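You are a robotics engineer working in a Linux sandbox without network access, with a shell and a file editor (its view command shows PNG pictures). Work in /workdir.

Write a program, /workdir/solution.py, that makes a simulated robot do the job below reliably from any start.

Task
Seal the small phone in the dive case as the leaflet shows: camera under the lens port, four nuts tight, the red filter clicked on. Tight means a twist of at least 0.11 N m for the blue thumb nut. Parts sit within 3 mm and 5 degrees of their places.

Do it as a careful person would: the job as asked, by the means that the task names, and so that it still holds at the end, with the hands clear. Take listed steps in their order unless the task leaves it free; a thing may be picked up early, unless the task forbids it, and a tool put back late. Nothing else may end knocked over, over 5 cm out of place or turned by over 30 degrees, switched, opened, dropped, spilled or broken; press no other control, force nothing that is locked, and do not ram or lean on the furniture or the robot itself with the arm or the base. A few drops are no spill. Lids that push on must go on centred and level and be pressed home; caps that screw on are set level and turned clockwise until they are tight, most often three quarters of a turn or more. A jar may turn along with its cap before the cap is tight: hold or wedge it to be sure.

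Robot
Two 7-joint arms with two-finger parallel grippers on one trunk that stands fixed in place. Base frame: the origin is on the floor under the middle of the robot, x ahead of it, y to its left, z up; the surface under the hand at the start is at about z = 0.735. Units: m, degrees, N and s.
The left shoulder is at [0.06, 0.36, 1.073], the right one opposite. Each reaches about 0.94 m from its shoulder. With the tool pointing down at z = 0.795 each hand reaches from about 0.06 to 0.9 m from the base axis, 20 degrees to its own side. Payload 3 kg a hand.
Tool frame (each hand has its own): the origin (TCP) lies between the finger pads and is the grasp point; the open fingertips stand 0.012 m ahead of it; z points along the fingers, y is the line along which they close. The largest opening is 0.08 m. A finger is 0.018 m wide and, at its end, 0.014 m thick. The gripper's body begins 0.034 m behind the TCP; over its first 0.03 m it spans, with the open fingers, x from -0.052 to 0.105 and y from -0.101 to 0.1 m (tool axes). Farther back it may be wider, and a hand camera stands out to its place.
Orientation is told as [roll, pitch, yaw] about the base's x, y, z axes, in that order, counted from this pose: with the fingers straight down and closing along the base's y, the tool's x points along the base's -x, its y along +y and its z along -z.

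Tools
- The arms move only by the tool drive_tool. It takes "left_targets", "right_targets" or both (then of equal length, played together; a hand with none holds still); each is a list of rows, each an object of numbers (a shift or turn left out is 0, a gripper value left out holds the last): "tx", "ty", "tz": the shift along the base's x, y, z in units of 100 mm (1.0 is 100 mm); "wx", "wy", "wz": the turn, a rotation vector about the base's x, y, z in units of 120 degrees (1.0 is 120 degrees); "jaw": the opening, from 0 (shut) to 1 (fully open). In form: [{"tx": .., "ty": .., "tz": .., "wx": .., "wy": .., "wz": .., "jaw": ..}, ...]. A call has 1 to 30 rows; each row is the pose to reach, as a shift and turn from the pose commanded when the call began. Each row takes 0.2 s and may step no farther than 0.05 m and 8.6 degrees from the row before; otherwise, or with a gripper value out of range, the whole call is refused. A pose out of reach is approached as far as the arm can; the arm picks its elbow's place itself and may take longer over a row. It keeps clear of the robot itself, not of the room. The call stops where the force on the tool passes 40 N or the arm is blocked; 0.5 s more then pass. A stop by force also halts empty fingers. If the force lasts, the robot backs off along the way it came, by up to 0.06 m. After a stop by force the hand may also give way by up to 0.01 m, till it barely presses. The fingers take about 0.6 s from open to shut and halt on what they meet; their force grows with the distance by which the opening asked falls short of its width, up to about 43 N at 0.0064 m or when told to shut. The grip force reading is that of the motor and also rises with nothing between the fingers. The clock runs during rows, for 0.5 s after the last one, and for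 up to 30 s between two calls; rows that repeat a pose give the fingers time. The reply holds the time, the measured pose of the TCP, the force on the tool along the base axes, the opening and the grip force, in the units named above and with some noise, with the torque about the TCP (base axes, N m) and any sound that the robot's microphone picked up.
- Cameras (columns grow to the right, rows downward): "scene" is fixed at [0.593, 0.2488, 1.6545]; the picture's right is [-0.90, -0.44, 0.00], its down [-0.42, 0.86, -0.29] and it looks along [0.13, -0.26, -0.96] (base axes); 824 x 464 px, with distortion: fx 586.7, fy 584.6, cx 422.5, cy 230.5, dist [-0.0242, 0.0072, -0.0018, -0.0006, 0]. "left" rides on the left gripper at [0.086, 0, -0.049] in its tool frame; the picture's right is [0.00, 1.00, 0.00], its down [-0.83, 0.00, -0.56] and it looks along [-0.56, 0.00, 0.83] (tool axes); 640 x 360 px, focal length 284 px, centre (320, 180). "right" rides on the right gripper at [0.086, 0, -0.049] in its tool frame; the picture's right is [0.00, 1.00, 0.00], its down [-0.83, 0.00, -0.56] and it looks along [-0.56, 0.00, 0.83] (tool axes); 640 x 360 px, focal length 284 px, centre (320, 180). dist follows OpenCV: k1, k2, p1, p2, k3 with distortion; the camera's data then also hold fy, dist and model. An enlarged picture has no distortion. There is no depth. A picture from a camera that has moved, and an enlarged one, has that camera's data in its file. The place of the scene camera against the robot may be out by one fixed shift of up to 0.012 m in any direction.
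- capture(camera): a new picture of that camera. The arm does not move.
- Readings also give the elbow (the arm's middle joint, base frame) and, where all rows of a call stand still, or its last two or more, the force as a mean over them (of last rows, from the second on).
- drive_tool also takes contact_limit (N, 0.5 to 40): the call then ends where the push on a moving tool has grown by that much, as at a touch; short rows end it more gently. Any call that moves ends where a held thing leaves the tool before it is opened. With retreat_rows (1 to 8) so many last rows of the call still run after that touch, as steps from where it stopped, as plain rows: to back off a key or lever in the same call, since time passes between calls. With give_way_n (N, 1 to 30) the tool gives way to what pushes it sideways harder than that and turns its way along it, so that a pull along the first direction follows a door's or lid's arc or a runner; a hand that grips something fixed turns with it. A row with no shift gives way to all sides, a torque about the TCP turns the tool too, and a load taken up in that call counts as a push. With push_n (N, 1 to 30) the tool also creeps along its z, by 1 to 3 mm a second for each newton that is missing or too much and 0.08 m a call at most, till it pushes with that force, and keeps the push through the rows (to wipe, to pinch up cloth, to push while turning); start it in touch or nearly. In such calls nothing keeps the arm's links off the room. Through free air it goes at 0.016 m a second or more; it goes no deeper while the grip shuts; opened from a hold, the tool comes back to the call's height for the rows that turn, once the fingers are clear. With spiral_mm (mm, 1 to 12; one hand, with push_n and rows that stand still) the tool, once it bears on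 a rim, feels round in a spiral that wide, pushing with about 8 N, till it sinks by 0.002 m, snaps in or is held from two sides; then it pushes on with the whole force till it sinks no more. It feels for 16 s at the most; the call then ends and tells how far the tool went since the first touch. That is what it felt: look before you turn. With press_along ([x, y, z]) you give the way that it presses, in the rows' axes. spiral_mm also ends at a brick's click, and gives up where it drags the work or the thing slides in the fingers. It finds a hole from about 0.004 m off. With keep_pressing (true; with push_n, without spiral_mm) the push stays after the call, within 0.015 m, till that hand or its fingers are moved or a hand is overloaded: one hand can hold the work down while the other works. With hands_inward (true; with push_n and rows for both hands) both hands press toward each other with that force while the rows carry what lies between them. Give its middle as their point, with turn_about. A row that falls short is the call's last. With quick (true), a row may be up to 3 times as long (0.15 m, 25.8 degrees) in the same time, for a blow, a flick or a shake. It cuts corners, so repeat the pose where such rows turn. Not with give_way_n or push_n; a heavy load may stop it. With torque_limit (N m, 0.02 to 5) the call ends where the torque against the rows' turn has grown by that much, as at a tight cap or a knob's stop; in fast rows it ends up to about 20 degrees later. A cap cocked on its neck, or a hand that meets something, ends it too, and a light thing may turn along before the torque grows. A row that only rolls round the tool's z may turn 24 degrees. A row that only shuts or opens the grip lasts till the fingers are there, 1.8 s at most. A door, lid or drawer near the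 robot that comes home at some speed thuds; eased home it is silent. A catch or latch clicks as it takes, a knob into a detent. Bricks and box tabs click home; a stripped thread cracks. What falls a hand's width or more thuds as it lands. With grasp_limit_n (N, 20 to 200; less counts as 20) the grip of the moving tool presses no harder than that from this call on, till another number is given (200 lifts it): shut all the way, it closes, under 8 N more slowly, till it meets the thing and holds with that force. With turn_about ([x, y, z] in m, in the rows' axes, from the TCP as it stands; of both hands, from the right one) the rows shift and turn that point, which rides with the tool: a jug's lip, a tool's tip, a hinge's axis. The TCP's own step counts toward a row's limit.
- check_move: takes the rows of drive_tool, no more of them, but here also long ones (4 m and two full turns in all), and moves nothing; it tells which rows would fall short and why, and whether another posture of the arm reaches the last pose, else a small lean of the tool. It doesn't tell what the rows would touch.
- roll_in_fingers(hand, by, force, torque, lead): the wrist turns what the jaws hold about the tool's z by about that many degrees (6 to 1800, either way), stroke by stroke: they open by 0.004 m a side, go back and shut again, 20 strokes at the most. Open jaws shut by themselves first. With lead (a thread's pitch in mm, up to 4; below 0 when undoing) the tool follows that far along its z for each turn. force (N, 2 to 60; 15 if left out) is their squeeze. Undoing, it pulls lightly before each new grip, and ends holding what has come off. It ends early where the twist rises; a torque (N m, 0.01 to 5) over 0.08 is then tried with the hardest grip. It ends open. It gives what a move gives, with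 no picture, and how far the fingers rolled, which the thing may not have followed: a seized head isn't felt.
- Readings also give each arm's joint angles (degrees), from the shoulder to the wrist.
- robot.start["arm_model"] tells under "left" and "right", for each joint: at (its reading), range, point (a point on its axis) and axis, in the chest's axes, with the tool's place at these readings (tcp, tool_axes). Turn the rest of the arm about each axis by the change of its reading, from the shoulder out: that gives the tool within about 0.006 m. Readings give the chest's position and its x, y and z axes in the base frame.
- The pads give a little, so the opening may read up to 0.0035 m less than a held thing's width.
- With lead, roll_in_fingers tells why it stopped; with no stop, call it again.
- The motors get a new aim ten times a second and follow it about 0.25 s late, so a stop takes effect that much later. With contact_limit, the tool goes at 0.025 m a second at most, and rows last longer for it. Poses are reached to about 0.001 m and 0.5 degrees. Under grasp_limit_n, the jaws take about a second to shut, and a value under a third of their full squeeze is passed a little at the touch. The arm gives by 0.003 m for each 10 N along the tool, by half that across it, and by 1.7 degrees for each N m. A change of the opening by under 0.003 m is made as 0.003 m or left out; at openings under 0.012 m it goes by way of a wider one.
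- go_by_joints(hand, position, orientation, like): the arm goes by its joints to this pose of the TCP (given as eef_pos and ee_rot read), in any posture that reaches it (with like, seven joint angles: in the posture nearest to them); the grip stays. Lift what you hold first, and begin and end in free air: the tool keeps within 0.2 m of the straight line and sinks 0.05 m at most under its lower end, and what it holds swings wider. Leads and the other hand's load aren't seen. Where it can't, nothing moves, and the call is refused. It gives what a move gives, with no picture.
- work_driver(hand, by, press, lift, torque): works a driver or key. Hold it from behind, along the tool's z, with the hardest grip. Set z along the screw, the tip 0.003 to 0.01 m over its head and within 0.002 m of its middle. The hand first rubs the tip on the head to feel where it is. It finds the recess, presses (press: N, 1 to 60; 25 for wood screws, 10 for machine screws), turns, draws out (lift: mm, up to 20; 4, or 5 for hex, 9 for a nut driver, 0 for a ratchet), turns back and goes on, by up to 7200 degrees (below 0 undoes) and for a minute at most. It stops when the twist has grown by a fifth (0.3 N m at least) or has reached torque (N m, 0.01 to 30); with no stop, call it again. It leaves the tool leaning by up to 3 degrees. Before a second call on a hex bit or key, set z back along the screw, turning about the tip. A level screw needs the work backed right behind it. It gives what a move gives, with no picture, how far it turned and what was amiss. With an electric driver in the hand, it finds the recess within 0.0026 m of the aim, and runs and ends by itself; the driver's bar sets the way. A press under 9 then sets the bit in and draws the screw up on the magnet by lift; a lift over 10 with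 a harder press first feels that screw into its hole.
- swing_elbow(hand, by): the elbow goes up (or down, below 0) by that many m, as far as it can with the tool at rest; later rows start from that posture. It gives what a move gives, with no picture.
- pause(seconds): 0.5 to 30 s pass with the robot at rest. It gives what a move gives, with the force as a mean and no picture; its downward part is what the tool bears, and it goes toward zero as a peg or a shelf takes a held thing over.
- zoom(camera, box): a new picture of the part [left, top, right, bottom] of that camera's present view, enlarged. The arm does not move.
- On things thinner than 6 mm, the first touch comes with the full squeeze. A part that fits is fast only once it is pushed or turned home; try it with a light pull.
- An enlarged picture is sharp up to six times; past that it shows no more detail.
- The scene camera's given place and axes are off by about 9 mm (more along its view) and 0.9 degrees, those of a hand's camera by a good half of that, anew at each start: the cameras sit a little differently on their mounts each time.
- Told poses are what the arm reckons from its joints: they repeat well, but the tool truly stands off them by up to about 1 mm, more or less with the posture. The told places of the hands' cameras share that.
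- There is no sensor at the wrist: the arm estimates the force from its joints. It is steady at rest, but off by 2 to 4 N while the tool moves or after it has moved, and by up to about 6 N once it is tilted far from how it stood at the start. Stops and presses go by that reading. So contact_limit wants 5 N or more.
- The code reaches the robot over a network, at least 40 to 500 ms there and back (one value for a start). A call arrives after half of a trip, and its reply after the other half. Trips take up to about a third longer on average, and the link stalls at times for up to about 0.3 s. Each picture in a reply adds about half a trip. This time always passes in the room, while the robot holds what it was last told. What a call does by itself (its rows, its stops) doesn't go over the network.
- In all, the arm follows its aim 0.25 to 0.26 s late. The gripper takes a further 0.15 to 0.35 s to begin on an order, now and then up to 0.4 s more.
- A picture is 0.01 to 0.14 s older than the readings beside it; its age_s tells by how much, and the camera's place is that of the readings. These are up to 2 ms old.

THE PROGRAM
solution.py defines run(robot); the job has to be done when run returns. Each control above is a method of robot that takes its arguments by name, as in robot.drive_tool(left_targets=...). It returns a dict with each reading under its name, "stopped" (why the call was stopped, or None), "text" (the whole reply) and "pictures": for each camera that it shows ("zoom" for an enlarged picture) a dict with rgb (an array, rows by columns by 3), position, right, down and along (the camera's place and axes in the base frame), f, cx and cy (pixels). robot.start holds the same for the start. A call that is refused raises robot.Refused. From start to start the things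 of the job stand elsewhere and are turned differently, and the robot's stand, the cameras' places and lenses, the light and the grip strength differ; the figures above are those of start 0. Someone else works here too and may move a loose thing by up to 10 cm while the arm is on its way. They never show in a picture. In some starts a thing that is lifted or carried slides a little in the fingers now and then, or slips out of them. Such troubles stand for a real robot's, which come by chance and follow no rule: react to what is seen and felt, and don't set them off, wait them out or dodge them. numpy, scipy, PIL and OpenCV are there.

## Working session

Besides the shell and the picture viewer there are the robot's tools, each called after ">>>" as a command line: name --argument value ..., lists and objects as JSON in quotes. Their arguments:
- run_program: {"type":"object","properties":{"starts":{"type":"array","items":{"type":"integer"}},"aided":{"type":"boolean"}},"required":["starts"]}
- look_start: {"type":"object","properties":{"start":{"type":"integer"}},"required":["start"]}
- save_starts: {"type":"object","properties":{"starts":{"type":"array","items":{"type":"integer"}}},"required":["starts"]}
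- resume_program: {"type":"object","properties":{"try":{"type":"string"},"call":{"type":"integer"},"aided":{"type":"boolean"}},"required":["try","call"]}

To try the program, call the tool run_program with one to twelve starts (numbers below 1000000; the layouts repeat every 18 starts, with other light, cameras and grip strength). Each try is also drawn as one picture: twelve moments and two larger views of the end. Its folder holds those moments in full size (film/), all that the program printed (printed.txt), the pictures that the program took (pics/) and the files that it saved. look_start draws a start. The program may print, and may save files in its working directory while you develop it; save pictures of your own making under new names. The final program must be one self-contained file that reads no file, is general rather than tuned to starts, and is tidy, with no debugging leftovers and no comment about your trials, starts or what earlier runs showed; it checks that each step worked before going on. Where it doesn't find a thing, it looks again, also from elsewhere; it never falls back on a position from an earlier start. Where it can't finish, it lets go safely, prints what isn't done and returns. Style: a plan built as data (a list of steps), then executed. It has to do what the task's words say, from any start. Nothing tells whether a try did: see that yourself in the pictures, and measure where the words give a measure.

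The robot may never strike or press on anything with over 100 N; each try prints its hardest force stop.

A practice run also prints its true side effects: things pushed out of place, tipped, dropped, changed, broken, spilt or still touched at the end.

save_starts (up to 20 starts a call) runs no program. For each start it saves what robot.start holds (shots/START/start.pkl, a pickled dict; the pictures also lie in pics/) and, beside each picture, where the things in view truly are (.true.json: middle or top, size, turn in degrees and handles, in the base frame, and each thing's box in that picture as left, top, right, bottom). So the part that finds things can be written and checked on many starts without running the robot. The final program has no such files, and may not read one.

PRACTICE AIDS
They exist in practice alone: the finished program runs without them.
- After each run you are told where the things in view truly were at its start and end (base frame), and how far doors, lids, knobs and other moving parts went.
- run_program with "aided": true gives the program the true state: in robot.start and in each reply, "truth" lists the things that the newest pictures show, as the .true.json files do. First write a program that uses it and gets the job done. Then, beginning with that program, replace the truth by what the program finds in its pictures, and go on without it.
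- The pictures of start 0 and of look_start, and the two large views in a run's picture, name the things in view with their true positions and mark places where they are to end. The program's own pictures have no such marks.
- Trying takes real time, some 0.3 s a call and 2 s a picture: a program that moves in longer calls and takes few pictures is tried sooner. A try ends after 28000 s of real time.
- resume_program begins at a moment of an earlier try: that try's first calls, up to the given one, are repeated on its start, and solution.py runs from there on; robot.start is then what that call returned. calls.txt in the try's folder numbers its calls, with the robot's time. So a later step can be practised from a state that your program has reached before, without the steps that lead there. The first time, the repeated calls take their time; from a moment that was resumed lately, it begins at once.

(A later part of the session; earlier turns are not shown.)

```bash
cd /workdir; wc -l src/*.py; cat src/a_geo.py src/b_shapes.py
```

```text
  149 src/a_geo.py
  142 src/b_shapes.py
  204 src/c_vision.py
  187 src/d_arm.py
  124 src/e_bench.py
  468 src/f_job.py
 1274 total
"""Seal a small phone in its dive case: phone, lid, four thumb nuts, red filter.

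Lengths are in metres and poses are 4 x 4 matrices in the base frame. The shapes of the parts are
given in millimetres: x runs toward the camera end and z up. The steps are listed in PLAN.
"""
from collections import namedtuple
from heapq import heappop, heappush
from itertools import islice, product

import cv2
import numpy as np
from scipy.ndimage import gaussian_filter1d
from scipy.spatial.transform import Rotation

MM = 1e-3
DEG = np.pi / 180
UP = np.array([0.0, 0.0, 1.0])


class Setback(Exception):
    """A step did not work this time."""


# ---------------------------------------------------------------------------------- geometry

def unit(v):
    return v / max(np.linalg.norm(v), 1e-12)


def dist(a, b):
    return float(np.linalg.norm(np.subtract(a, b)))


def wrap(degrees):
    return (degrees + 180) % 360 - 180


def nearest_heading(heading, to):
    """Of a heading and its opposite, the one nearer to another."""
    return to + wrap(2 * (heading - to)) / 2


def turn(rotvec):
    return Rotation.from_rotvec(rotvec).as_matrix()


def rotvec(R):
    return Rotation.from_matrix(R).as_rotvec()


def pose(p=(0, 0, 0), R=None):
    T = np.eye(4)
    T[:3, 3] = p
    if R is not None:
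        T[:3, :3] = R
    return T


def level(p=(0, 0, 0), yaw=0.0):
    return pose(p, turn(UP * yaw * DEG))


def pitched(degrees):
    return pose(R=turn([0, degrees * DEG, 0]))


def inverse(T):
    return pose(-T[:3, :3].T @ T[:3, 3], T[:3, :3].T)


def place(T, points):
    return np.asarray(points) @ T[:3, :3].T + T[:3, 3]


def nudged(T, x):
    """T shifted by x[:3] and turned by x[3:], both in its own axes."""
    return T @ pose(x[:3], turn(x[3:6]))


def shifted(T, shift):
    return pose(T[:3, 3] + shift, T[:3, :3])


def apart(S, T):
    """The distance between two poses, seen from above."""
    return dist(S[:2, 3], T[:2, 3])


def bearing(v):
    return float(np.arctan2(v[1], v[0]) / DEG)


def yaw_of(T):
    return bearing(T[:, 0])


def angle(a, b):
    return float(np.arccos(np.clip(unit(a) @ unit(b), -1, 1)) / DEG)


def tilt_of(T):
    """The angle between a pose's z axis and the vertical, whichever way the axis points."""
    return float(np.arccos(min(abs(T[2, 2]), 1)) / DEG)


def swing(a, b):
    """The rotation vector of the smallest turn from direction a to direction b."""
    return unit(np.cross(a, b)) * angle(a, b) * DEG


def levelled(T, within):
    """T set exactly upright if it is tilted by no more than so many degrees."""
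    return level(T[:3, 3], yaw_of(T)) if tilt_of(T) <= within else T


def meet(origins, directions):
    """The point nearest to several lines."""
    across = [np.eye(3) - np.outer(unit(d), unit(d)) for d in directions]
    return np.linalg.solve(sum(across), sum(A @ p for A, p in zip(across, origins)))


def cheapest(options, surcharge):
    """Yields options by their cost plus a surcharge, which is worked out only where it matters."""
    queue = sorted((option.cost, False, k) for k, option in enumerate(options))
    while queue and queue[0][0] < np.inf:
        cost, charged, k = heappop(queue)
        if charged:
            yield options[k]
        else:
            heappush(queue, (cost + surcharge(options[k]), True, k))


def spread(shift, tilt):
    """By how much a pose may be off: millimetres along and degrees about its x, y and z."""
    return np.r_[np.multiply(shift, MM), np.multiply(tilt, DEG)]


def solve(residuals, spreads, scale, x, rounds):
    """Robust least squares. Each unknown is drawn toward 0 and may stray by about its spread."""
    stiffness = 1 / np.square(spreads)
    for _ in range(rounds):
        r = residuals(x) / scale
        J = np.stack([(residuals(x + d) / scale - r) / 1e-6 for d in 1e-6 * np.eye(len(x))], 1)
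        w = 1 / (1 + r * r)
        x = x - np.linalg.solve(J.T @ (w[:, None] * J) + np.diag(stiffness),
                                J.T @ (w * r) + stiffness * x)
    return x


# ------------------------------------------------------------------------------------ shapes

def grid(xs, ys, zs):
    return np.array(list(product(xs, ys, zs))) * MM


def at(x, z):
    return np.array([x, 0, z]) * MM


def disc(radius, z, x=0.0):
    t = np.arange(36) * 10 * DEG
    return np.c_[x + radius * np.cos(t), radius * np.sin(t), np.full(len(t), z)] * MM


def plate(length, width, radius, z, x=0.0):
    """A rectangle with rounded corners."""
    return np.array([(x + a * (length / 2 - radius + radius * np.cos(t)),
                      b * (width / 2 - radius + radius * np.sin(t)), z)
                     for a, b, t in product((1, -1), (1, -1), np.linspace(0, np.pi / 2, 6))]) * MM


def stack(*rings):
    return np.vstack(rings)


def knob(radius, height, bevel=0.8):
    """A bevelled cylinder about its own middle."""
    return stack(*[disc(r, side * z) for side in (1, -1)
                   for r, z in ((radius, height / 2 - bevel), (radius - bevel, height / 2))])


TOOL_DOWN = np.diag([-1.0, 1.0, -1.0])
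TIP = 12 * MM
HAND = stack(grid((-20, 20), np.linspace(-104, 104, 11), (-34, -90)),
             grid((-53, -36), (-18, 0, 18), (-46, -85)),
             grid((75, 105), (-20, 0, 20), (-42, -85)),
             grid((-50, 50), (-50, 50), (-130, -250)))
FINGER = stack(*[grid((-half, 0, half), (0, thick / 2, thick), [z])
                 for z, half, thick in ((12, 9, 14), (2, 9, 15), (-8, 9, 16), (-34, 11, 27))])


def fingers(gap):
    """Points on both fingers, in the tool frame."""
    finger = FINGER + [0, gap / 2, 0]
    return finger, finger * [1, -1, 1]


def tool(p=(0, 0, 0), yaw=0.0, lean=(0, 0, 0)):
    """A tool pose: fingers down, turned by yaw degrees, then leaned by a rotation vector."""
    return pose(p, turn(lean) @ turn(UP * yaw * DEG) @ TOOL_DOWN)


def backed(T, by):
    """A tool pose drawn back along the fingers."""
    return T @ pose([0, 0, -by])


# An edge is the outline of a convex shape. The colour grows (RISES) or fades (FALLS) outward
# across the outline, or the outline is a dark LINE. A kind's most striking edge comes first.
Edge = namedtuple("Edge", "corners colour contrast")
RISES, FALLS, LINE = 1, -1, 0
# A solid is an upright block with rounded corners, to keep the hand clear of.
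Solid = namedtuple("Solid", "x y length width radius low high")
# A grip is the pose of a tool whose fingers close on the middle of a part's sides. With a final
# grip the part can be assembled; any other only serves to lay it down better.
Grip = namedtuple("Grip", "frame width cost final")
# A patch is the coloured area by which a part is spotted.
Patch = namedtuple("Patch", "colour middle length width")
# Bites are how far the fingertips may pass a grip's middle, the best first. Lies are the turns
# that a part's patch does not tell apart.
Kind = namedtuple("Kind", "name body opaque patch edges solids grips bites lies round",
                  defaults=[[level(), level(yaw=180)], False])
# A seat is a part's place in the housing. The part enters it by depth, is aimed at it from hover
# above it, and is let go with the fingers at opening.
Seat = namedtuple("Seat", "name kind place depth hover opening")


def grips(places, yaws, width, cost=0.0, final=True):
    return [Grip(tool(at(x, z), yaw), width * MM, cost, final) for (x, z), yaw in product(places, yaws)]


def round_kind(name, colour, absorbed, diameter, height):
    body = knob(diameter / 2 - 0.15, height)
    by_rim = grips([(0, 0)], range(0, 360, 15), diameter)
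    by_faces = [Grip(pose(R=turn([side * 90 * DEG, 0, 0])) @ pitched(spin), height * MM, 4.0, False)
                for side, spin in product((1, -1), (0, 180))]
    lies = [level()] + [level(yaw=yaw) @ pitched(tilt) for tilt, step in ((30, 60), (90, 30))
                        for yaw in range(0, 6 * step, step)]
    return Kind(name, body, [body], Patch(colour, at(0, 0), diameter, diameter), [Edge(body, absorbed, RISES)],
                [Solid(0, 0, diameter, diameter, diameter / 2, -height / 2, height / 2)],
                by_rim + by_faces, (3.5, 2, 0.5, -1), lies, True)


STUDS = [(73, 38), (-73, -38), (-73, 38), (73, -38)]
CASE_BODY = stack(plate(166, 100, 11.4, 0), plate(166, 100, 11.4, 15))
CASE_RIM = [Edge(stack(plate(166, 100, 11.4, 1), plate(166, 100, 11.4, 15)), "yellow", FALLS),
            Edge(plate(129, 95.1, 8.1, 16), "light", LINE)]
CASE_FLOOR = [Edge(plate(81.7, 51.5, 3.9, 4.1, x=-14.15), "yellow", RISES),
              Edge(disc(6.5, 4.1, x=46.85), "yellow", RISES)]
CASE = Kind("housing", CASE_BODY, [CASE_BODY], Patch("yellow", at(0, 10), 166, 100), CASE_RIM + CASE_FLOOR,
            [Solid(0, 0, 166, 100, 11, 0, 4)]
            + [solid for s in (1, -1) for solid in (Solid(s * 72.5, 0, 21, 100, 0, 0, 16),
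                                                    Solid(0, s * 47.5, 144, 5, 0, 0, 16),
                                                    Solid(s * 77, 0, 42, 56, 0, 0, 8.5))]
            + [Solid(x, y, 10, 10, 5, 0, 30) for x, y in STUDS],
            grips([(72.5, 14), (-72.5, 14)], (90, -90), 21, final=False), (4, 2.5, 1))
FILLED_CASE = CASE._replace(edges=CASE_RIM, lies=[level()])
CLOSED_CASE = FILLED_CASE._replace(patch=Patch("yellow", at(-12, 29), 50, 16))
PHONE_BODY = stack(plate(118, 56, 8, 0), plate(118, 56, 8, 9))
PHONE = Kind("phone", PHONE_BODY, [PHONE_BODY], Patch("teal", at(0, 9), 115, 53),
             [Edge(plate(114.8, 52.8, 6.5, 9), "teal", FALLS), Edge(disc(7.2, 9.1, x=44), "teal", RISES)],
             [Solid(0, 0, 118, 56, 8, 0, 9)],
             grips([(0, 4.5)], (0, 180), 56) + grips([(18, 4.5), (-18, 4.5)], (0, 180), 56, 2.0, False), (3, 1.5, 0))
HANDLE = stack(*[plate(49.7 - cut, 15.5 - cut, 3 - cut / 2, z, x=-12)
                 for z, cut in ((6.8, 0), (15.2, 0), (16.7, 0.8), (17.8, 3), (18.2, 5.8))])
PORT = stack(disc(13.95, 5.5, x=44.1), disc(13.95, 15, x=44.1))
LID = Kind("lid", stack(plate(166, 100, 11, 0), plate(166, 100, 11, 5)), [HANDLE, PORT], Patch("yellow", at(-12, 13), 50, 16),
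           [Edge(HANDLE, "yellow", FALLS), Edge(PORT, "light", RISES), Edge(disc(10.2, 15.3, x=44.1), "light", FALLS)],
           [Solid(0, 0, 166, 100, 11, 0, 5), Solid(-12, 0, 50, 16, 3, 0, 18), Solid(44, 0, 28, 28, 14, 0, 15)],
           grips([(-3, 11.5)], [180], 15.5) + grips([(-3, 11.5)], [0], 15.5, final=False), (4, 2.5, 1))
NUT = round_kind("nut", "blue", "red light", 18, 11)
FILTER = round_kind("filter", "red", "green light", 35, 13)
PHONE_SEAT = Seat("phone", PHONE, (0, 0, 4), 12, 35, 59)
LID_SEAT = Seat("lid", LID, (0, 0, 16), 14, 28, 32)
NUT_SEATS = [Seat(f"nut {k}", NUT, (x, y, 31.2), 4.5, 45, 28) for k, (x, y) in enumerate(STUDS, 1)]
FILTER_SEAT = Seat("filter", FILTER, (44.1, 0, 31.3), 6, 45, 42)
THREAD, NUT_DOWN, FILTER_DOWN = 0.8, 26.4, 29.9
BOARD_DEPTH, BOARD_WIDTH, BOARD_HEIGHT = 270, 520, 6
BOARD_BODY = grid((-BOARD_DEPTH / 2, BOARD_DEPTH / 2), (-BOARD_WIDTH / 2, BOARD_WIDTH / 2), (0, BOARD_HEIGHT))
BOARD_SOLID = Solid(0, 0, BOARD_DEPTH + 3, BOARD_WIDTH + 3, 0, -50, BOARD_HEIGHT - 0.5)


def distance_to(solids, T, points):
    """How near the points come to the solids of a thing at pose T."""
    u, v, w = (place(inverse(T), points) / MM).T
    x, y, length, width, radius, low, high = np.array(solids, float).T[..., None]
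    q = np.stack([abs(u - x) - length / 2 + radius, abs(v - y) - width / 2 + radius])
    beside = np.linalg.norm(np.maximum(q, 0), axis=0) + np.minimum(q.max(0), 0) - radius
    return float(np.maximum(beside, np.maximum(low - w, w - high)).min()) * MM
```

```bash
cd /workdir; cat src/c_vision.py
```

```text
# ------------------------------------------------------------------------------------ vision

PICTURE = np.array([640, 360])
COLOURS = {
    "yellow": lambda r, g, b: np.minimum(r, g) - b,
    "teal": lambda r, g, b: np.minimum(g, b) - r - abs(g - b),
    "blue": lambda r, g, b: b - np.maximum(r, g),
    "red": lambda r, g, b: r - np.maximum(g, b) - abs(g - b),
}
LIGHTS = {"light": (1 / 3, 1 / 3, 1 / 3), "red light": (1, 0, 0), "green light": (0, 1, 0)}
VIVID = 0.09
Fit = namedtuple("Fit", "pose quality mount")


class Shot:
    """A picture from a hand's camera, with the camera's place. blind masks the fingers and the border."""

    def __init__(self, picture, arm):
        self.rgb = picture["rgb"].astype(np.float32)
        self.f, self.centre = picture["f"], np.array([picture["cx"], picture["cy"]]) - 0.5
        axes = np.stack([picture[k] for k in ("right", "down", "along")], 1)
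        self.told = pose(picture["position"], Rotation.from_matrix(axes).as_matrix())
        self.mount, self.eye = arm.mount, nudged(self.told, arm.mount)
        self.channels = {}
        self.blind = np.ones(self.rgb.shape[:2], np.uint8)
        self.blind[3:-3, 3:-3] = 0
        for finger in fingers(arm.gap):
            self.hide(place(arm.tcp, finger))

    def project(self, points, eye=None):
        eye = self.eye if eye is None else eye
        d = (np.asarray(points) - eye[:3, 3]) @ eye[:3, :3]
        return d[..., :2] / np.maximum(d[..., 2:], 5 * MM) * self.f + self.centre

    def on_height(self, pixels, z):
        """Where the pixels' rays meet the level plane at z."""
        d = np.c_[(pixels - self.centre) / self.f, np.ones(len(pixels))] @ self.eye[:3, :3].T
        return self.eye[:3, 3] + d * (z - self.eye[2, 3]) / np.minimum(d[:, 2:], -0.02)

    def scale(self, point):
        """Pixels to the metre at a point."""
        return self.f / dist(self.eye[:3, 3], point)

    def channel(self, colour):
        if colour not in self.channels:
            self.channels[colour] = (np.log(self.rgb @ np.float32(LIGHTS[colour]) + 20) / 3 if colour in LIGHTS else
                                     np.maximum(COLOURS[colour](*self.rgb.transpose(2, 0, 1)), 0) / (self.rgb.sum(2) + 60))
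        return self.channels[colour]

    def vivid(self, colour):
        """The mask of a colour, without specks."""
        mask = (self.channel(colour) > VIVID).astype(np.uint8)
        return mask & cv2.dilate(cv2.erode(mask, np.ones((2, 2))), np.ones((5, 5)))

    def cover(self, points):
        """The mask of a convex shape."""
        corners = np.clip(self.project(points), -2e4, 2e4).round().astype(np.int32)
        return cv2.fillConvexPoly(np.zeros_like(self.blind), cv2.convexHull(corners), 1)

    def hide(self, points):
        self.blind |= self.cover(points)

    def shows(self, pixels):
        return sample(self.blind, pixels[None], 1)[0] == 0


def sample(image, pixels, outside):
    pixels = pixels.astype(np.float32)
    return cv2.remap(image, pixels[..., 0], pixels[..., 1], cv2.INTER_LINEAR, borderValue=outside)


def grown(mask, pixels):
    return (cv2.distanceTransform(1 - mask, cv2.DIST_L2, 3) <= pixels).astype(np.uint8)


def hull_of(mask):
    return cv2.convexHull(cv2.findNonZero(mask)).reshape(-1, 2).astype(float)


def patches(shot, patch, z):
    """The level pose, on the plane at z, of each whole area that has a patch's colour and about its size."""
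    mask = shot.vivid(patch.colour)
    scale = shot.scale(shot.on_height(PICTURE[None] / 2, z)[0])
    count, labels, stats, _ = cv2.connectedComponentsWithStats(grown(mask, patch.length / 25 * MM * scale))
    found = []
    for k in 1 + np.argsort(-stats[1:, cv2.CC_STAT_AREA])[:30]:
        hull = hull_of(mask * (labels == k))
        (x, y), sides, heading = cv2.minAreaRect((shot.on_height(hull, z)[:, :2] / MM).astype(np.float32))
        fits = all(0.55 * size < side < 1.2 * size + 16 for side, size in zip(sorted(sides), (patch.width, patch.length)))
        if fits and shot.shows(hull + 2 * np.sign(hull - hull.mean(0))).all():
            found.append(level([x * MM, y * MM, z], heading + 90 * (sides[0] < sides[1])))
    return found


def outline(shot, T, corners, eye):
    """Points along a convex shape's outline in a picture, and the outward normals there."""
    u = shot.project(place(T, corners), eye)
    a = cv2.convexHull(u.astype(np.float32), returnPoints=False).ravel()
    b = np.roll(a, -1)
    length = np.maximum(np.linalg.norm(u[b] - u[a], axis=1), 1e-9)
    run = np.r_[0, np.cumsum(length)]
    s = np.linspace(0, run[-1], int(np.clip(run[-1] / 7, 16, 300)), endpoint=False)
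    k = np.searchsorted(run, s, "right") - 1
    t = ((s - run[k]) / length[k])[:, None]
    normals = (u[b] - u[a])[k][:, ::-1] * [1, -1] / length[k, None]
    normals *= np.sign(((u[a][k] - u.mean(0)) * normals).sum(1))[:, None]
    return corners[a[k]] * (1 - t) + corners[b[k]] * t, normals


def find_edge(image, pixels, normals, reach, contrast):
    """How far along each normal the edge lies, and whether there is one. Of a fading colour's
    strong edges the outermost counts."""
    s = np.arange(-reach - 6, reach + 6.1, 0.5)
    line = pixels[:, None] + s[None, :, None] * normals[:, None]
    aside = normals[:, None, ::-1] * [1.5, -1.5]
    profile = sum(sample(image, line + k * aside, np.nan) for k in (-1, 0, 1)) / 3
    if contrast == LINE:
        response = 12 * gaussian_filter1d(profile, 3, axis=1, order=2, truncate=3.5)
    else:
        response = 5 * contrast * gaussian_filter1d(profile, 2, axis=1, order=1)
    response, s = np.nan_to_num(response[:, 11:-11]), s[11:-11]
    inner = response[:, 1:-1]
    peaks = (inner >= response[:, :-2]) & (inner >= response[:, 2:])
    strong = peaks & (inner >= (0.6 if contrast == FALLS else 1) * (inner * peaks).max(1, keepdims=True))
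    i = (strong * np.arange(1, len(s) - 1)).argmax(1) + 1
    a, b, c = (response[np.arange(len(i)), i + k] for k in (-1, 0, 1))
    offset = s[i] + 0.5 * np.clip(0.5 * (a - c) / np.minimum(a - 2 * b + c, -1e-9), -1, 1)
    return offset, (b >= a) & (b >= c) & (b > 0.02)


def fit_edges(shots, edges, T, spreads, reach):
    """Fits a shape's edges to the pictures, searching within reach at first and then ever nearer.

    The quality is the least share of an edge that is found where the pose puts it. With twelve
    spreads, the last six let the mount of the camera that took the pictures be fitted as well.
    """
    def eyes(x):
        return [shot.eye if len(x) == 6 else nudged(shot.told, shot.mount + x[6:]) for shot in shots]

    def residuals(x):
        at, eye = nudged(T, x), eyes(x)
        return np.concatenate([((shots[i].project(place(at, points), eye[i]) - seen) * normals).sum(1)
                               for i, points, seen, normals in matches])

    x = np.zeros(len(spreads))
    for reach in np.geomspace(reach, 0.5 * MM, 3 + int(np.log2(reach / MM))):
        at, matches, owners, scales, in_view = nudged(T, x), [], [], [], np.zeros(len(edges))
        for (i, eye), (k, edge) in product(enumerate(eyes(x)), enumerate(edges[:1] if reach > 5 * MM else edges)):
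            points, normals = outline(shots[i], at, edge.corners, eye)
            pixels = shots[i].project(place(at, points), eye)
            scale = shots[i].scale(place(at, edge.corners.mean(0)))
            span = int(np.clip(reach * scale, 3, 80))
            offset, found = find_edge(shots[i].channel(edge.colour), pixels, normals, span, edge.contrast)
            seen, visible = pixels + offset[:, None] * normals, shots[i].shows(pixels)
            found &= visible & shots[i].shows(seen)
            matches.append((i, points[found], seen[found], normals[found]))
            owners += [k] * found.sum()
            scales += [max(0.7, span / 6, 0.18 * MM * scale)] * found.sum()
            in_view[k] += visible.sum()
        if len(owners) < 15:
            return Fit(T, 0.0, shots[0].mount)
        x = solve(residuals, spreads, np.array(scales), x, 4)
    close = np.bincount(np.array(owners)[abs(residuals(x)) < 2.5 * np.array(scales)], minlength=len(edges))
    shares = (close / np.maximum(in_view, 1))[in_view >= min(12, in_view.max())]
    return Fit(nudged(T, x), shares.min(), shots[0].mount + (x[6:] if len(x) > 6 else 0))


def find_part(shots, kind, guess, spreads):
    """Fits a part that lies near a guess, trying the ways in which it may lie."""
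    mark = kind.patch.middle
    middle, heading, sightings = place(guess, mark), yaw_of(guess), []
    for shot in shots:
        seen = sorted(patches(shot, kind.patch, middle[2]), key=lambda T: dist(T[:3, 3], middle))
        sightings += [(shot.eye[:3, 3], T) for T in seen[:1] if dist(T[:3, 3], middle) < 35 * MM]
    if sightings:
        middle, heading = sightings[0][1][:3, 3], nearest_heading(yaw_of(sightings[0][1]), heading)
    if len(sightings) > 1:
        middle = meet([eye for eye, _ in sightings], [T[:3, 3] - eye for eye, T in sightings])
    fits = [fit_edges(shots, kind.edges, level(middle, heading) @ lie @ pose(-mark), spreads,
                      (4 if kind.round else 10) * MM) for lie in kind.lies]
    return max(fits, key=lambda fit: fit.quality + 0.03 * (fit is fits[0]))


def find_board(shots, z):
    """The pose of the grey board: the place where its outline best matches the pictures' contrasts."""
    cell = 4 * MM
    xs, ys = np.arange(0.3, 1.1, cell), np.arange(-0.65, 0.65, cell)
    plane = np.stack(np.meshgrid(xs, ys, [z + BOARD_HEIGHT / 2 * MM], indexing="ij"), -1)[:, :, 0]
    slopes = 0
    for shot in shots:
        light = sample(np.where(shot.blind, np.nan, shot.channel("light")), shot.project(plane), np.nan)
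        slopes += np.clip(np.nan_to_num(np.gradient(cv2.GaussianBlur(light, (5, 5), 1.2))), -0.01, 0.01)
    places = []
    for yaw in np.arange(-18, 18.1, 1.5):
        corners = place(level(yaw=yaw), BOARD_BODY)[:, 1::-1] / cell + 80
        shape = cv2.fillConvexPoly(np.ones((161, 161), np.float32), cv2.convexHull(corners.round().astype(np.int32)), 0)
        match = sum(cv2.filter2D(slope, -1, kernel, borderType=cv2.BORDER_CONSTANT)
                    for slope, kernel in zip(slopes, np.gradient(shape)))
        i, j = np.unravel_index(match.argmax(), match.shape)
        places.append((match.max(), level([xs[i], ys[j], z], yaw)))
    rough = max(places, key=lambda entry: entry[0])[1]
    return fit_edges(shots, [Edge(BOARD_BODY, "light", RISES)], rough, spread((9, 9, 0.01), (0.01, 0.01, 2)), 8 * MM)
```

```bash
cd /workdir; cat src/d_arm.py src/e_bench.py
```

```text
# -------------------------------------------------------------------------------------- arms

CAMERA = pose([0.086, 0, -0.049], np.array([[0, -0.8264, -0.5631], [1, 0, 0], [0, -0.5631, 0.8264]]))
FOCAL = 283.9
WIDEST = 80 * MM


class Link:
    """The robot and its newest readings."""

    def __init__(self, robot):
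        self.robot, self.readings = robot, robot.start

    def call(self, control, **arguments):
        try:
            reply = getattr(self.robot, control)(**arguments)
        except self.robot.Refused as refusal:
            raise Setback(f"{control} was refused: {refusal}") from refusal
        if "left_eef_pos" in reply:
            self.readings = reply
        return reply


class Arm:
    """One arm with its camera.

    aim is the pose last commanded and mount the camera's mounting error. load is the thing in
    the fingers and held that thing's pose in the tool frame.
    """

    def __init__(self, link, side):
        self.link, self.side = link, side
        self.sign = 1 if side == "left" else -1
        self.shoulder = np.add(link.readings["chest position"], link.robot.start["arm_model"][side]["point"][0])
        self.home = tool([0.42, 0.36 * self.sign, 1.0])
        self.aim, self.mount = self.tcp, np.zeros(6)
        self.load = self.held = None

    def reading(self, name):
        return np.array(self.link.readings[f"{self.side}_{name}"])

    @property
    def tcp(self):
        R = Rotation.from_euler("xyz", self.reading("ee_rot"), degrees=True).as_matrix()
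        return pose(self.reading("eef_pos"), R @ TOOL_DOWN)

    @property
    def gap(self):
        return float(self.reading("finger_gap"))

    def extent(self, T):
        """Points round the hand and its load, with the tool at a pose."""
        load = [place(self.held, self.load.kind.body)] if self.load else []
        return place(T, stack(HAND, *fingers(self.gap), *load))

    def easy_yaw(self, T):
        """The yaw in the middle of the wrist's range at a place."""
        return bearing(T[:3, 3] - self.shoulder) - 45 * self.sign

    def yaw(self, T):
        """The yaw of a tool pose without its lean, counted the way round that the wrist can take."""
        easy = self.easy_yaw(T)
        return easy + wrap(yaw_of(turn(swing(T[:3, 2], -UP)) @ T[:3, :3] @ TOOL_DOWN) - easy)

    def stretch(self, T):
        """The distance from the shoulder to the wrist at a tool pose."""
        v = place(T, [0, 0, -0.207]) - self.shoulder
        along = v @ T[:3, 2]
        return float(np.hypot(np.sqrt(max(v @ v - along ** 2, 0)) - 0.088, along))

    def strain(self, T):
        """The cost of a tool pose: 0 with the arm at ease, infinite beyond its reach."""
        stretch = self.stretch(T)
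        if not 0.21 < stretch < 0.712:
            return np.inf
        twist = abs(self.yaw(T) - self.easy_yaw(T))
        return np.inf if twist > 135 else max(stretch - 0.66, 0) / 0.03 + max(twist - 80, 0) / 50

    def route(self, goals, step):
        """Evenly spaced poses along straight lines through the goals."""
        poses = [self.aim]
        for goal in goals:
            start = poses[-1]
            shift, swept = (goal - start)[:3, 3], rotvec(goal[:3, :3] @ start[:3, :3].T)
            count = int(max(np.linalg.norm(shift) / step, np.linalg.norm(swept) / (8.4 * DEG))) + 1
            poses += [pose(start[:3, 3] + t * shift, turn(t * swept) @ start[:3, :3])
                      for t in np.arange(1, count + 1) / count]
        return poses[1:]

    def rows(self, poses, gap=None):
        rows = []
        for T in poses:
            move = np.r_[(T[:3, 3] - self.aim[:3, 3]) * 10, rotvec(T[:3, :3] @ self.aim[:3, :3].T) / (120 * DEG)]
            rows.append(dict(zip(("tx", "ty", "tz", "wx", "wy", "wz"), move.tolist())))
            if gap is not None:
                rows[-1]["jaw"] = float(np.clip(gap / WIDEST, 0, 1))
        return {f"{self.side}_targets": rows}

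    def can_reach(self, goal):
        text = self.link.call("check_move", **self.rows([goal]))["text"]
        return "fall short" not in text or "another posture" in text

    def check_load(self):
        if self.load:
            self.load.pose = self.tcp @ self.held
            if self.gap < 5 * MM:
                thing, self.load = self.load, None
                raise Setback(f"the {thing.kind.name} slipped out of the fingers")

    def follow(self, poses, gap=None, **options):
        """Drives through the poses; gives why the arm stopped short, or None."""
        for k in range(0, len(poses), 20):
            part = poses[k:k + 20]
            reply = self.link.call("drive_tool", **self.rows(part, gap), **options)
            short = reply["stopped"] or ("out of reach" if "out of reach" in reply["text"] else None)
            self.aim = self.tcp if short or "push_n" in options else part[-1]
            self.check_load()
            if short:
                return short
        return None

    def move(self, *goals, step=12 * MM, gap=None):
        poses = self.route(goals, step)
        short = self.follow(poses + poses[-1:], gap)
        if short:
            raise Setback(f"the {self.side} arm stopped: {short}")

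    def glide(self, goal):
        """Goes to a pose by the joints, into the posture that has the elbow on top."""
        heading = bearing(goal[:3, 3] - self.shoulder)
        like = [-self.sign * heading, 20, 0, 115, 0, 45, self.sign * (self.yaw(goal) - heading)]
        orientation = Rotation.from_matrix(goal[:3, :3] @ TOOL_DOWN).as_euler("xyz", degrees=True)
        reply = self.link.call("go_by_joints", hand=self.side, position=goal[:3, 3].tolist(),
                               orientation=orientation.tolist(), like=like)
        self.aim = self.tcp if reply["stopped"] else goal
        self.check_load()
        if reply["stopped"]:
            raise Setback(f"the {self.side} arm stopped: {reply['stopped']}")

    def settle(self, goal):
        """Moves to a near pose and trims the aim if the tool comes to rest too far off it."""
        self.move(goal, step=8 * MM)
        error = goal[:3, 3] - self.tcp[:3, 3]
        if np.linalg.norm(error[:2]) > 0.6 * MM:
            self.move(shifted(self.aim, 0.7 * error))

    def feel(self, shift, force):
        """Moves straight on until it meets so many newtons; gives how far it fell short."""
        start, way = self.aim, unit(shift)
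        if not self.follow(self.route([shifted(start, shift)], 1.5 * MM), contact_limit=force):
            return 0.0
        gone = (self.tcp - start)[:3, 3] @ way
        self.aim = shifted(start, way * gone)
        return float(np.linalg.norm(shift) - gone)

    def press(self, force, **options):
        """Pushes along the fingers with so many newtons; gives what was heard."""
        self.follow([self.aim] * 7, push_n=force, **options)
        return self.link.readings.get("heard") or ""

    def jaws(self, gap, **options):
        self.follow([self.aim] * 2, gap, **options)

    def roll(self, degrees, squeeze, torque, lead):
        """Turns the thing between the fingers clockwise; gives how far, and whether it met the torque."""
        reply = self.link.call("roll_in_fingers", hand=self.side, by=float(degrees), force=squeeze,
                               torque=torque, lead=lead)
        self.aim = self.tcp
        if reply["stopped"] and "twist" not in reply["stopped"]:
            raise Setback(f"turning stopped: {reply['stopped']}")
        return reply["fingers rolled"], bool(reply["stopped"])

    def look(self, points=None, margin=0.0):
        """A picture, enlarged to take in just the points and a margin round them if there are any."""
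        if points is not None:
            d = place(inverse(nudged(self.tcp @ CAMERA, self.mount)), points)
            depth = np.maximum(d[:, 2:], 5 * MM)
            low, high = (np.clip(pick((d[:, :2] + side * margin) / depth, 0) * FOCAL + PICTURE / 2, 0, PICTURE)
                         for pick, side in ((np.min, -1), (np.max, 1)))
            size = PICTURE * max(((high - low) / PICTURE).max(), 1 / 6)
            if size[0] < 0.9 * PICTURE[0]:
                corner = np.clip((low + high - size) / 2, 0, PICTURE - size)
                reply = self.link.call("zoom", camera=self.side, box=np.r_[corner, corner + size].tolist())
                return Shot(reply["pictures"]["zoom"], self)
        return Shot(self.link.call("capture", camera=self.side)["pictures"][self.side], self)


# ------------------------------------------------------------------------------------- bench

# Places in the board's frame. Things are set down on the board or on the table before it
# (x from, x to, half width, height). The leaflet stands behind the board and leans back.
SURFACES = [(-130, 130, 255, BOARD_HEIGHT), (-355, -142, 280, 0)]
LEAFLET_FOOT, LEAFLET_SLOPE = 150 * MM, 1.4
TALLEST = 45 * MM
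ROUGHLY = spread((4, 4, 4), (0.2, 0.2, 3))


class Thing:
    """A part. Once it is assembled, seated is its pose in the housing's frame."""

    def __init__(self, kind, T):
        self.kind, self.pose, self.seated = kind, T, None

    @property
    def body(self):
        return place(self.pose, self.kind.body)


class Bench:
    """What is known of the table, the board and the parts. misses are places where a part was sought in vain."""

    def __init__(self):
        self.table, self.board, self.case = 0.735, None, None
        self.loose, self.assembled, self.misses = [], {}, []

    @property
    def things(self):
        for thing in self.assembled.values():
            thing.pose = self.case.pose @ thing.seated
        return [self.case, *self.assembled.values(), *self.loose]

    def sightings(self, shots, kind):
        """The poses at which the pictures show things of a kind round the board, the likeliest first."""
        z = self.table + BOARD_HEIGHT * MM + kind.patch.middle[2] - kind.body[:, 2].min()
        groups = []
        for T in (T for shot in shots for T in patches(shot, kind.patch, z)):
            x, y, _ = place(inverse(self.board), T[:3, 3]) / MM
            near = [group for group in groups if apart(group[0], T) < (15 + kind.patch.width / 5) * MM]
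            if near:
                near[0].append(T)
            elif -400 < x < 180 and abs(y) < 400:
                groups.append([T])
        groups.sort(key=lambda group: 3 * self.doubt(group[0]) - len(group))
        return [level(np.mean([T[:3, 3] for T in group], 0), yaw_of(group[0])) @ pose(-kind.patch.middle)
                for group in groups]

    def doubt(self, T):
        return sum(apart(T, miss) < 25 * MM for miss in self.misses)

    def spot_case(self, shots):
        """Keeps the housing's pose unless the pictures show its outline better elsewhere."""
        seen = self.sightings(shots, self.case.kind if self.case else CASE)[:4]
        if self.case is None:
            if not seen:
                raise Setback("the housing is not to be seen")
            self.case = Thing(CASE, seen[0])
        case, mark = self.case, self.case.kind.patch.middle
        guesses = [case.pose] + [level(place(T, mark), nearest_heading(yaw_of(T), yaw_of(case.pose))) @ pose(-mark)
                                 for T in seen]
        case.pose = max(guesses, key=lambda T: fit_edges(shots, CASE_RIM[:1], T, ROUGHLY, 8 * MM).quality
                        + 0.05 * (T is case.pose))

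    def note(self, shots):
        """Notes where the pictures show the board and the parts. A part that they miss stays where it was."""
        board = find_board(shots, self.table)
        if board.quality > 0.4:
            self.board = levelled(board.pose, 5)
        if self.board is None:
            raise Setback("the board is not to be seen")
        self.spot_case(shots)
        fixed = [thing for thing in self.things if thing.seated is not None]
        for kind in (PHONE, LID, NUT, FILTER):
            same = [thing for thing in fixed if thing.kind is kind]
            seen = [T for T in self.sightings(shots, kind) if all(apart(T, thing.pose) > 22 * MM for thing in same)]
            seen = seen if kind is NUT else seen[:1 - len(same)]
            if seen:
                self.loose = [thing for thing in self.loose if thing.kind is not kind] + [Thing(kind, T) for T in seen]

    def choose(self, kind, T):
        """The loose thing of a kind to take next: the one nearest to a pose."""
        things = [thing for thing in self.loose if thing.kind is kind]
        if not things:
            raise Setback(f"no loose {kind.name} is to be seen")
        return min(things, key=lambda thing: 0.2 * self.doubt(thing.pose) + apart(thing.pose, T))

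    def support(self, points):
        """The height of the surface that lies under all of the points, or None."""
        x, y, _ = (place(inverse(self.board), points) / MM).T
        return next((self.table + height * MM for near, far, half, height in SURFACES
                     if near < x.min() and x.max() < far and abs(y).max() < half), None)

    def spots(self):
        return place(self.board, grid(range(-330, 100, 20), range(-240, 241, 30), [0]))

    def leaflet_height(self, points):
        return self.table + (place(inverse(self.board), points)[:, 0] - LEAFLET_FOOT) * LEAFLET_SLOPE

    def rise(self, points, margin=0.0):
        """By how much the points must be raised to pass over everything with a margin."""
        tops = self.table + TALLEST
        if self.board is not None:
            tops = np.maximum(self.leaflet_height(points), tops)
        return max(float((tops + margin - points[:, 2]).max()), 0.0)

    def hazard(self, T, opening, ignore=None):
        """The cost of the open hand's nearness to things at a pose: infinite if it would touch one."""
        points = place(T, stack(HAND, *fingers(opening)))
        margin = np.r_[np.full(len(HAND), 2 * MM), np.zeros(2 * len(FINGER))]
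        points[:, 2] -= margin
        gaps = np.array([points[:, 2].min() - self.table, distance_to([BOARD_SOLID], self.board, points)]
                        + [distance_to(thing.kind.solids, thing.pose, points) for thing in self.things if thing is not ignore])
        overhang = max((self.leaflet_height(points) - points[:, 2])[:len(HAND)].max(), 0)
        return np.inf if gaps.min() < 0.7 * MM else float(2 * np.exp(-gaps / (3 * MM)).sum() + overhang / (10 * MM))

    def room(self, thing, T):
        """The distance from a thing at a pose to the nearest other thing."""
        return min(min(distance_to(other.kind.solids, other.pose, place(T, thing.kind.body) + UP * 3 * MM),
                       distance_to(thing.kind.solids, T, other.body))
                   for other in self.things if other is not thing)
```

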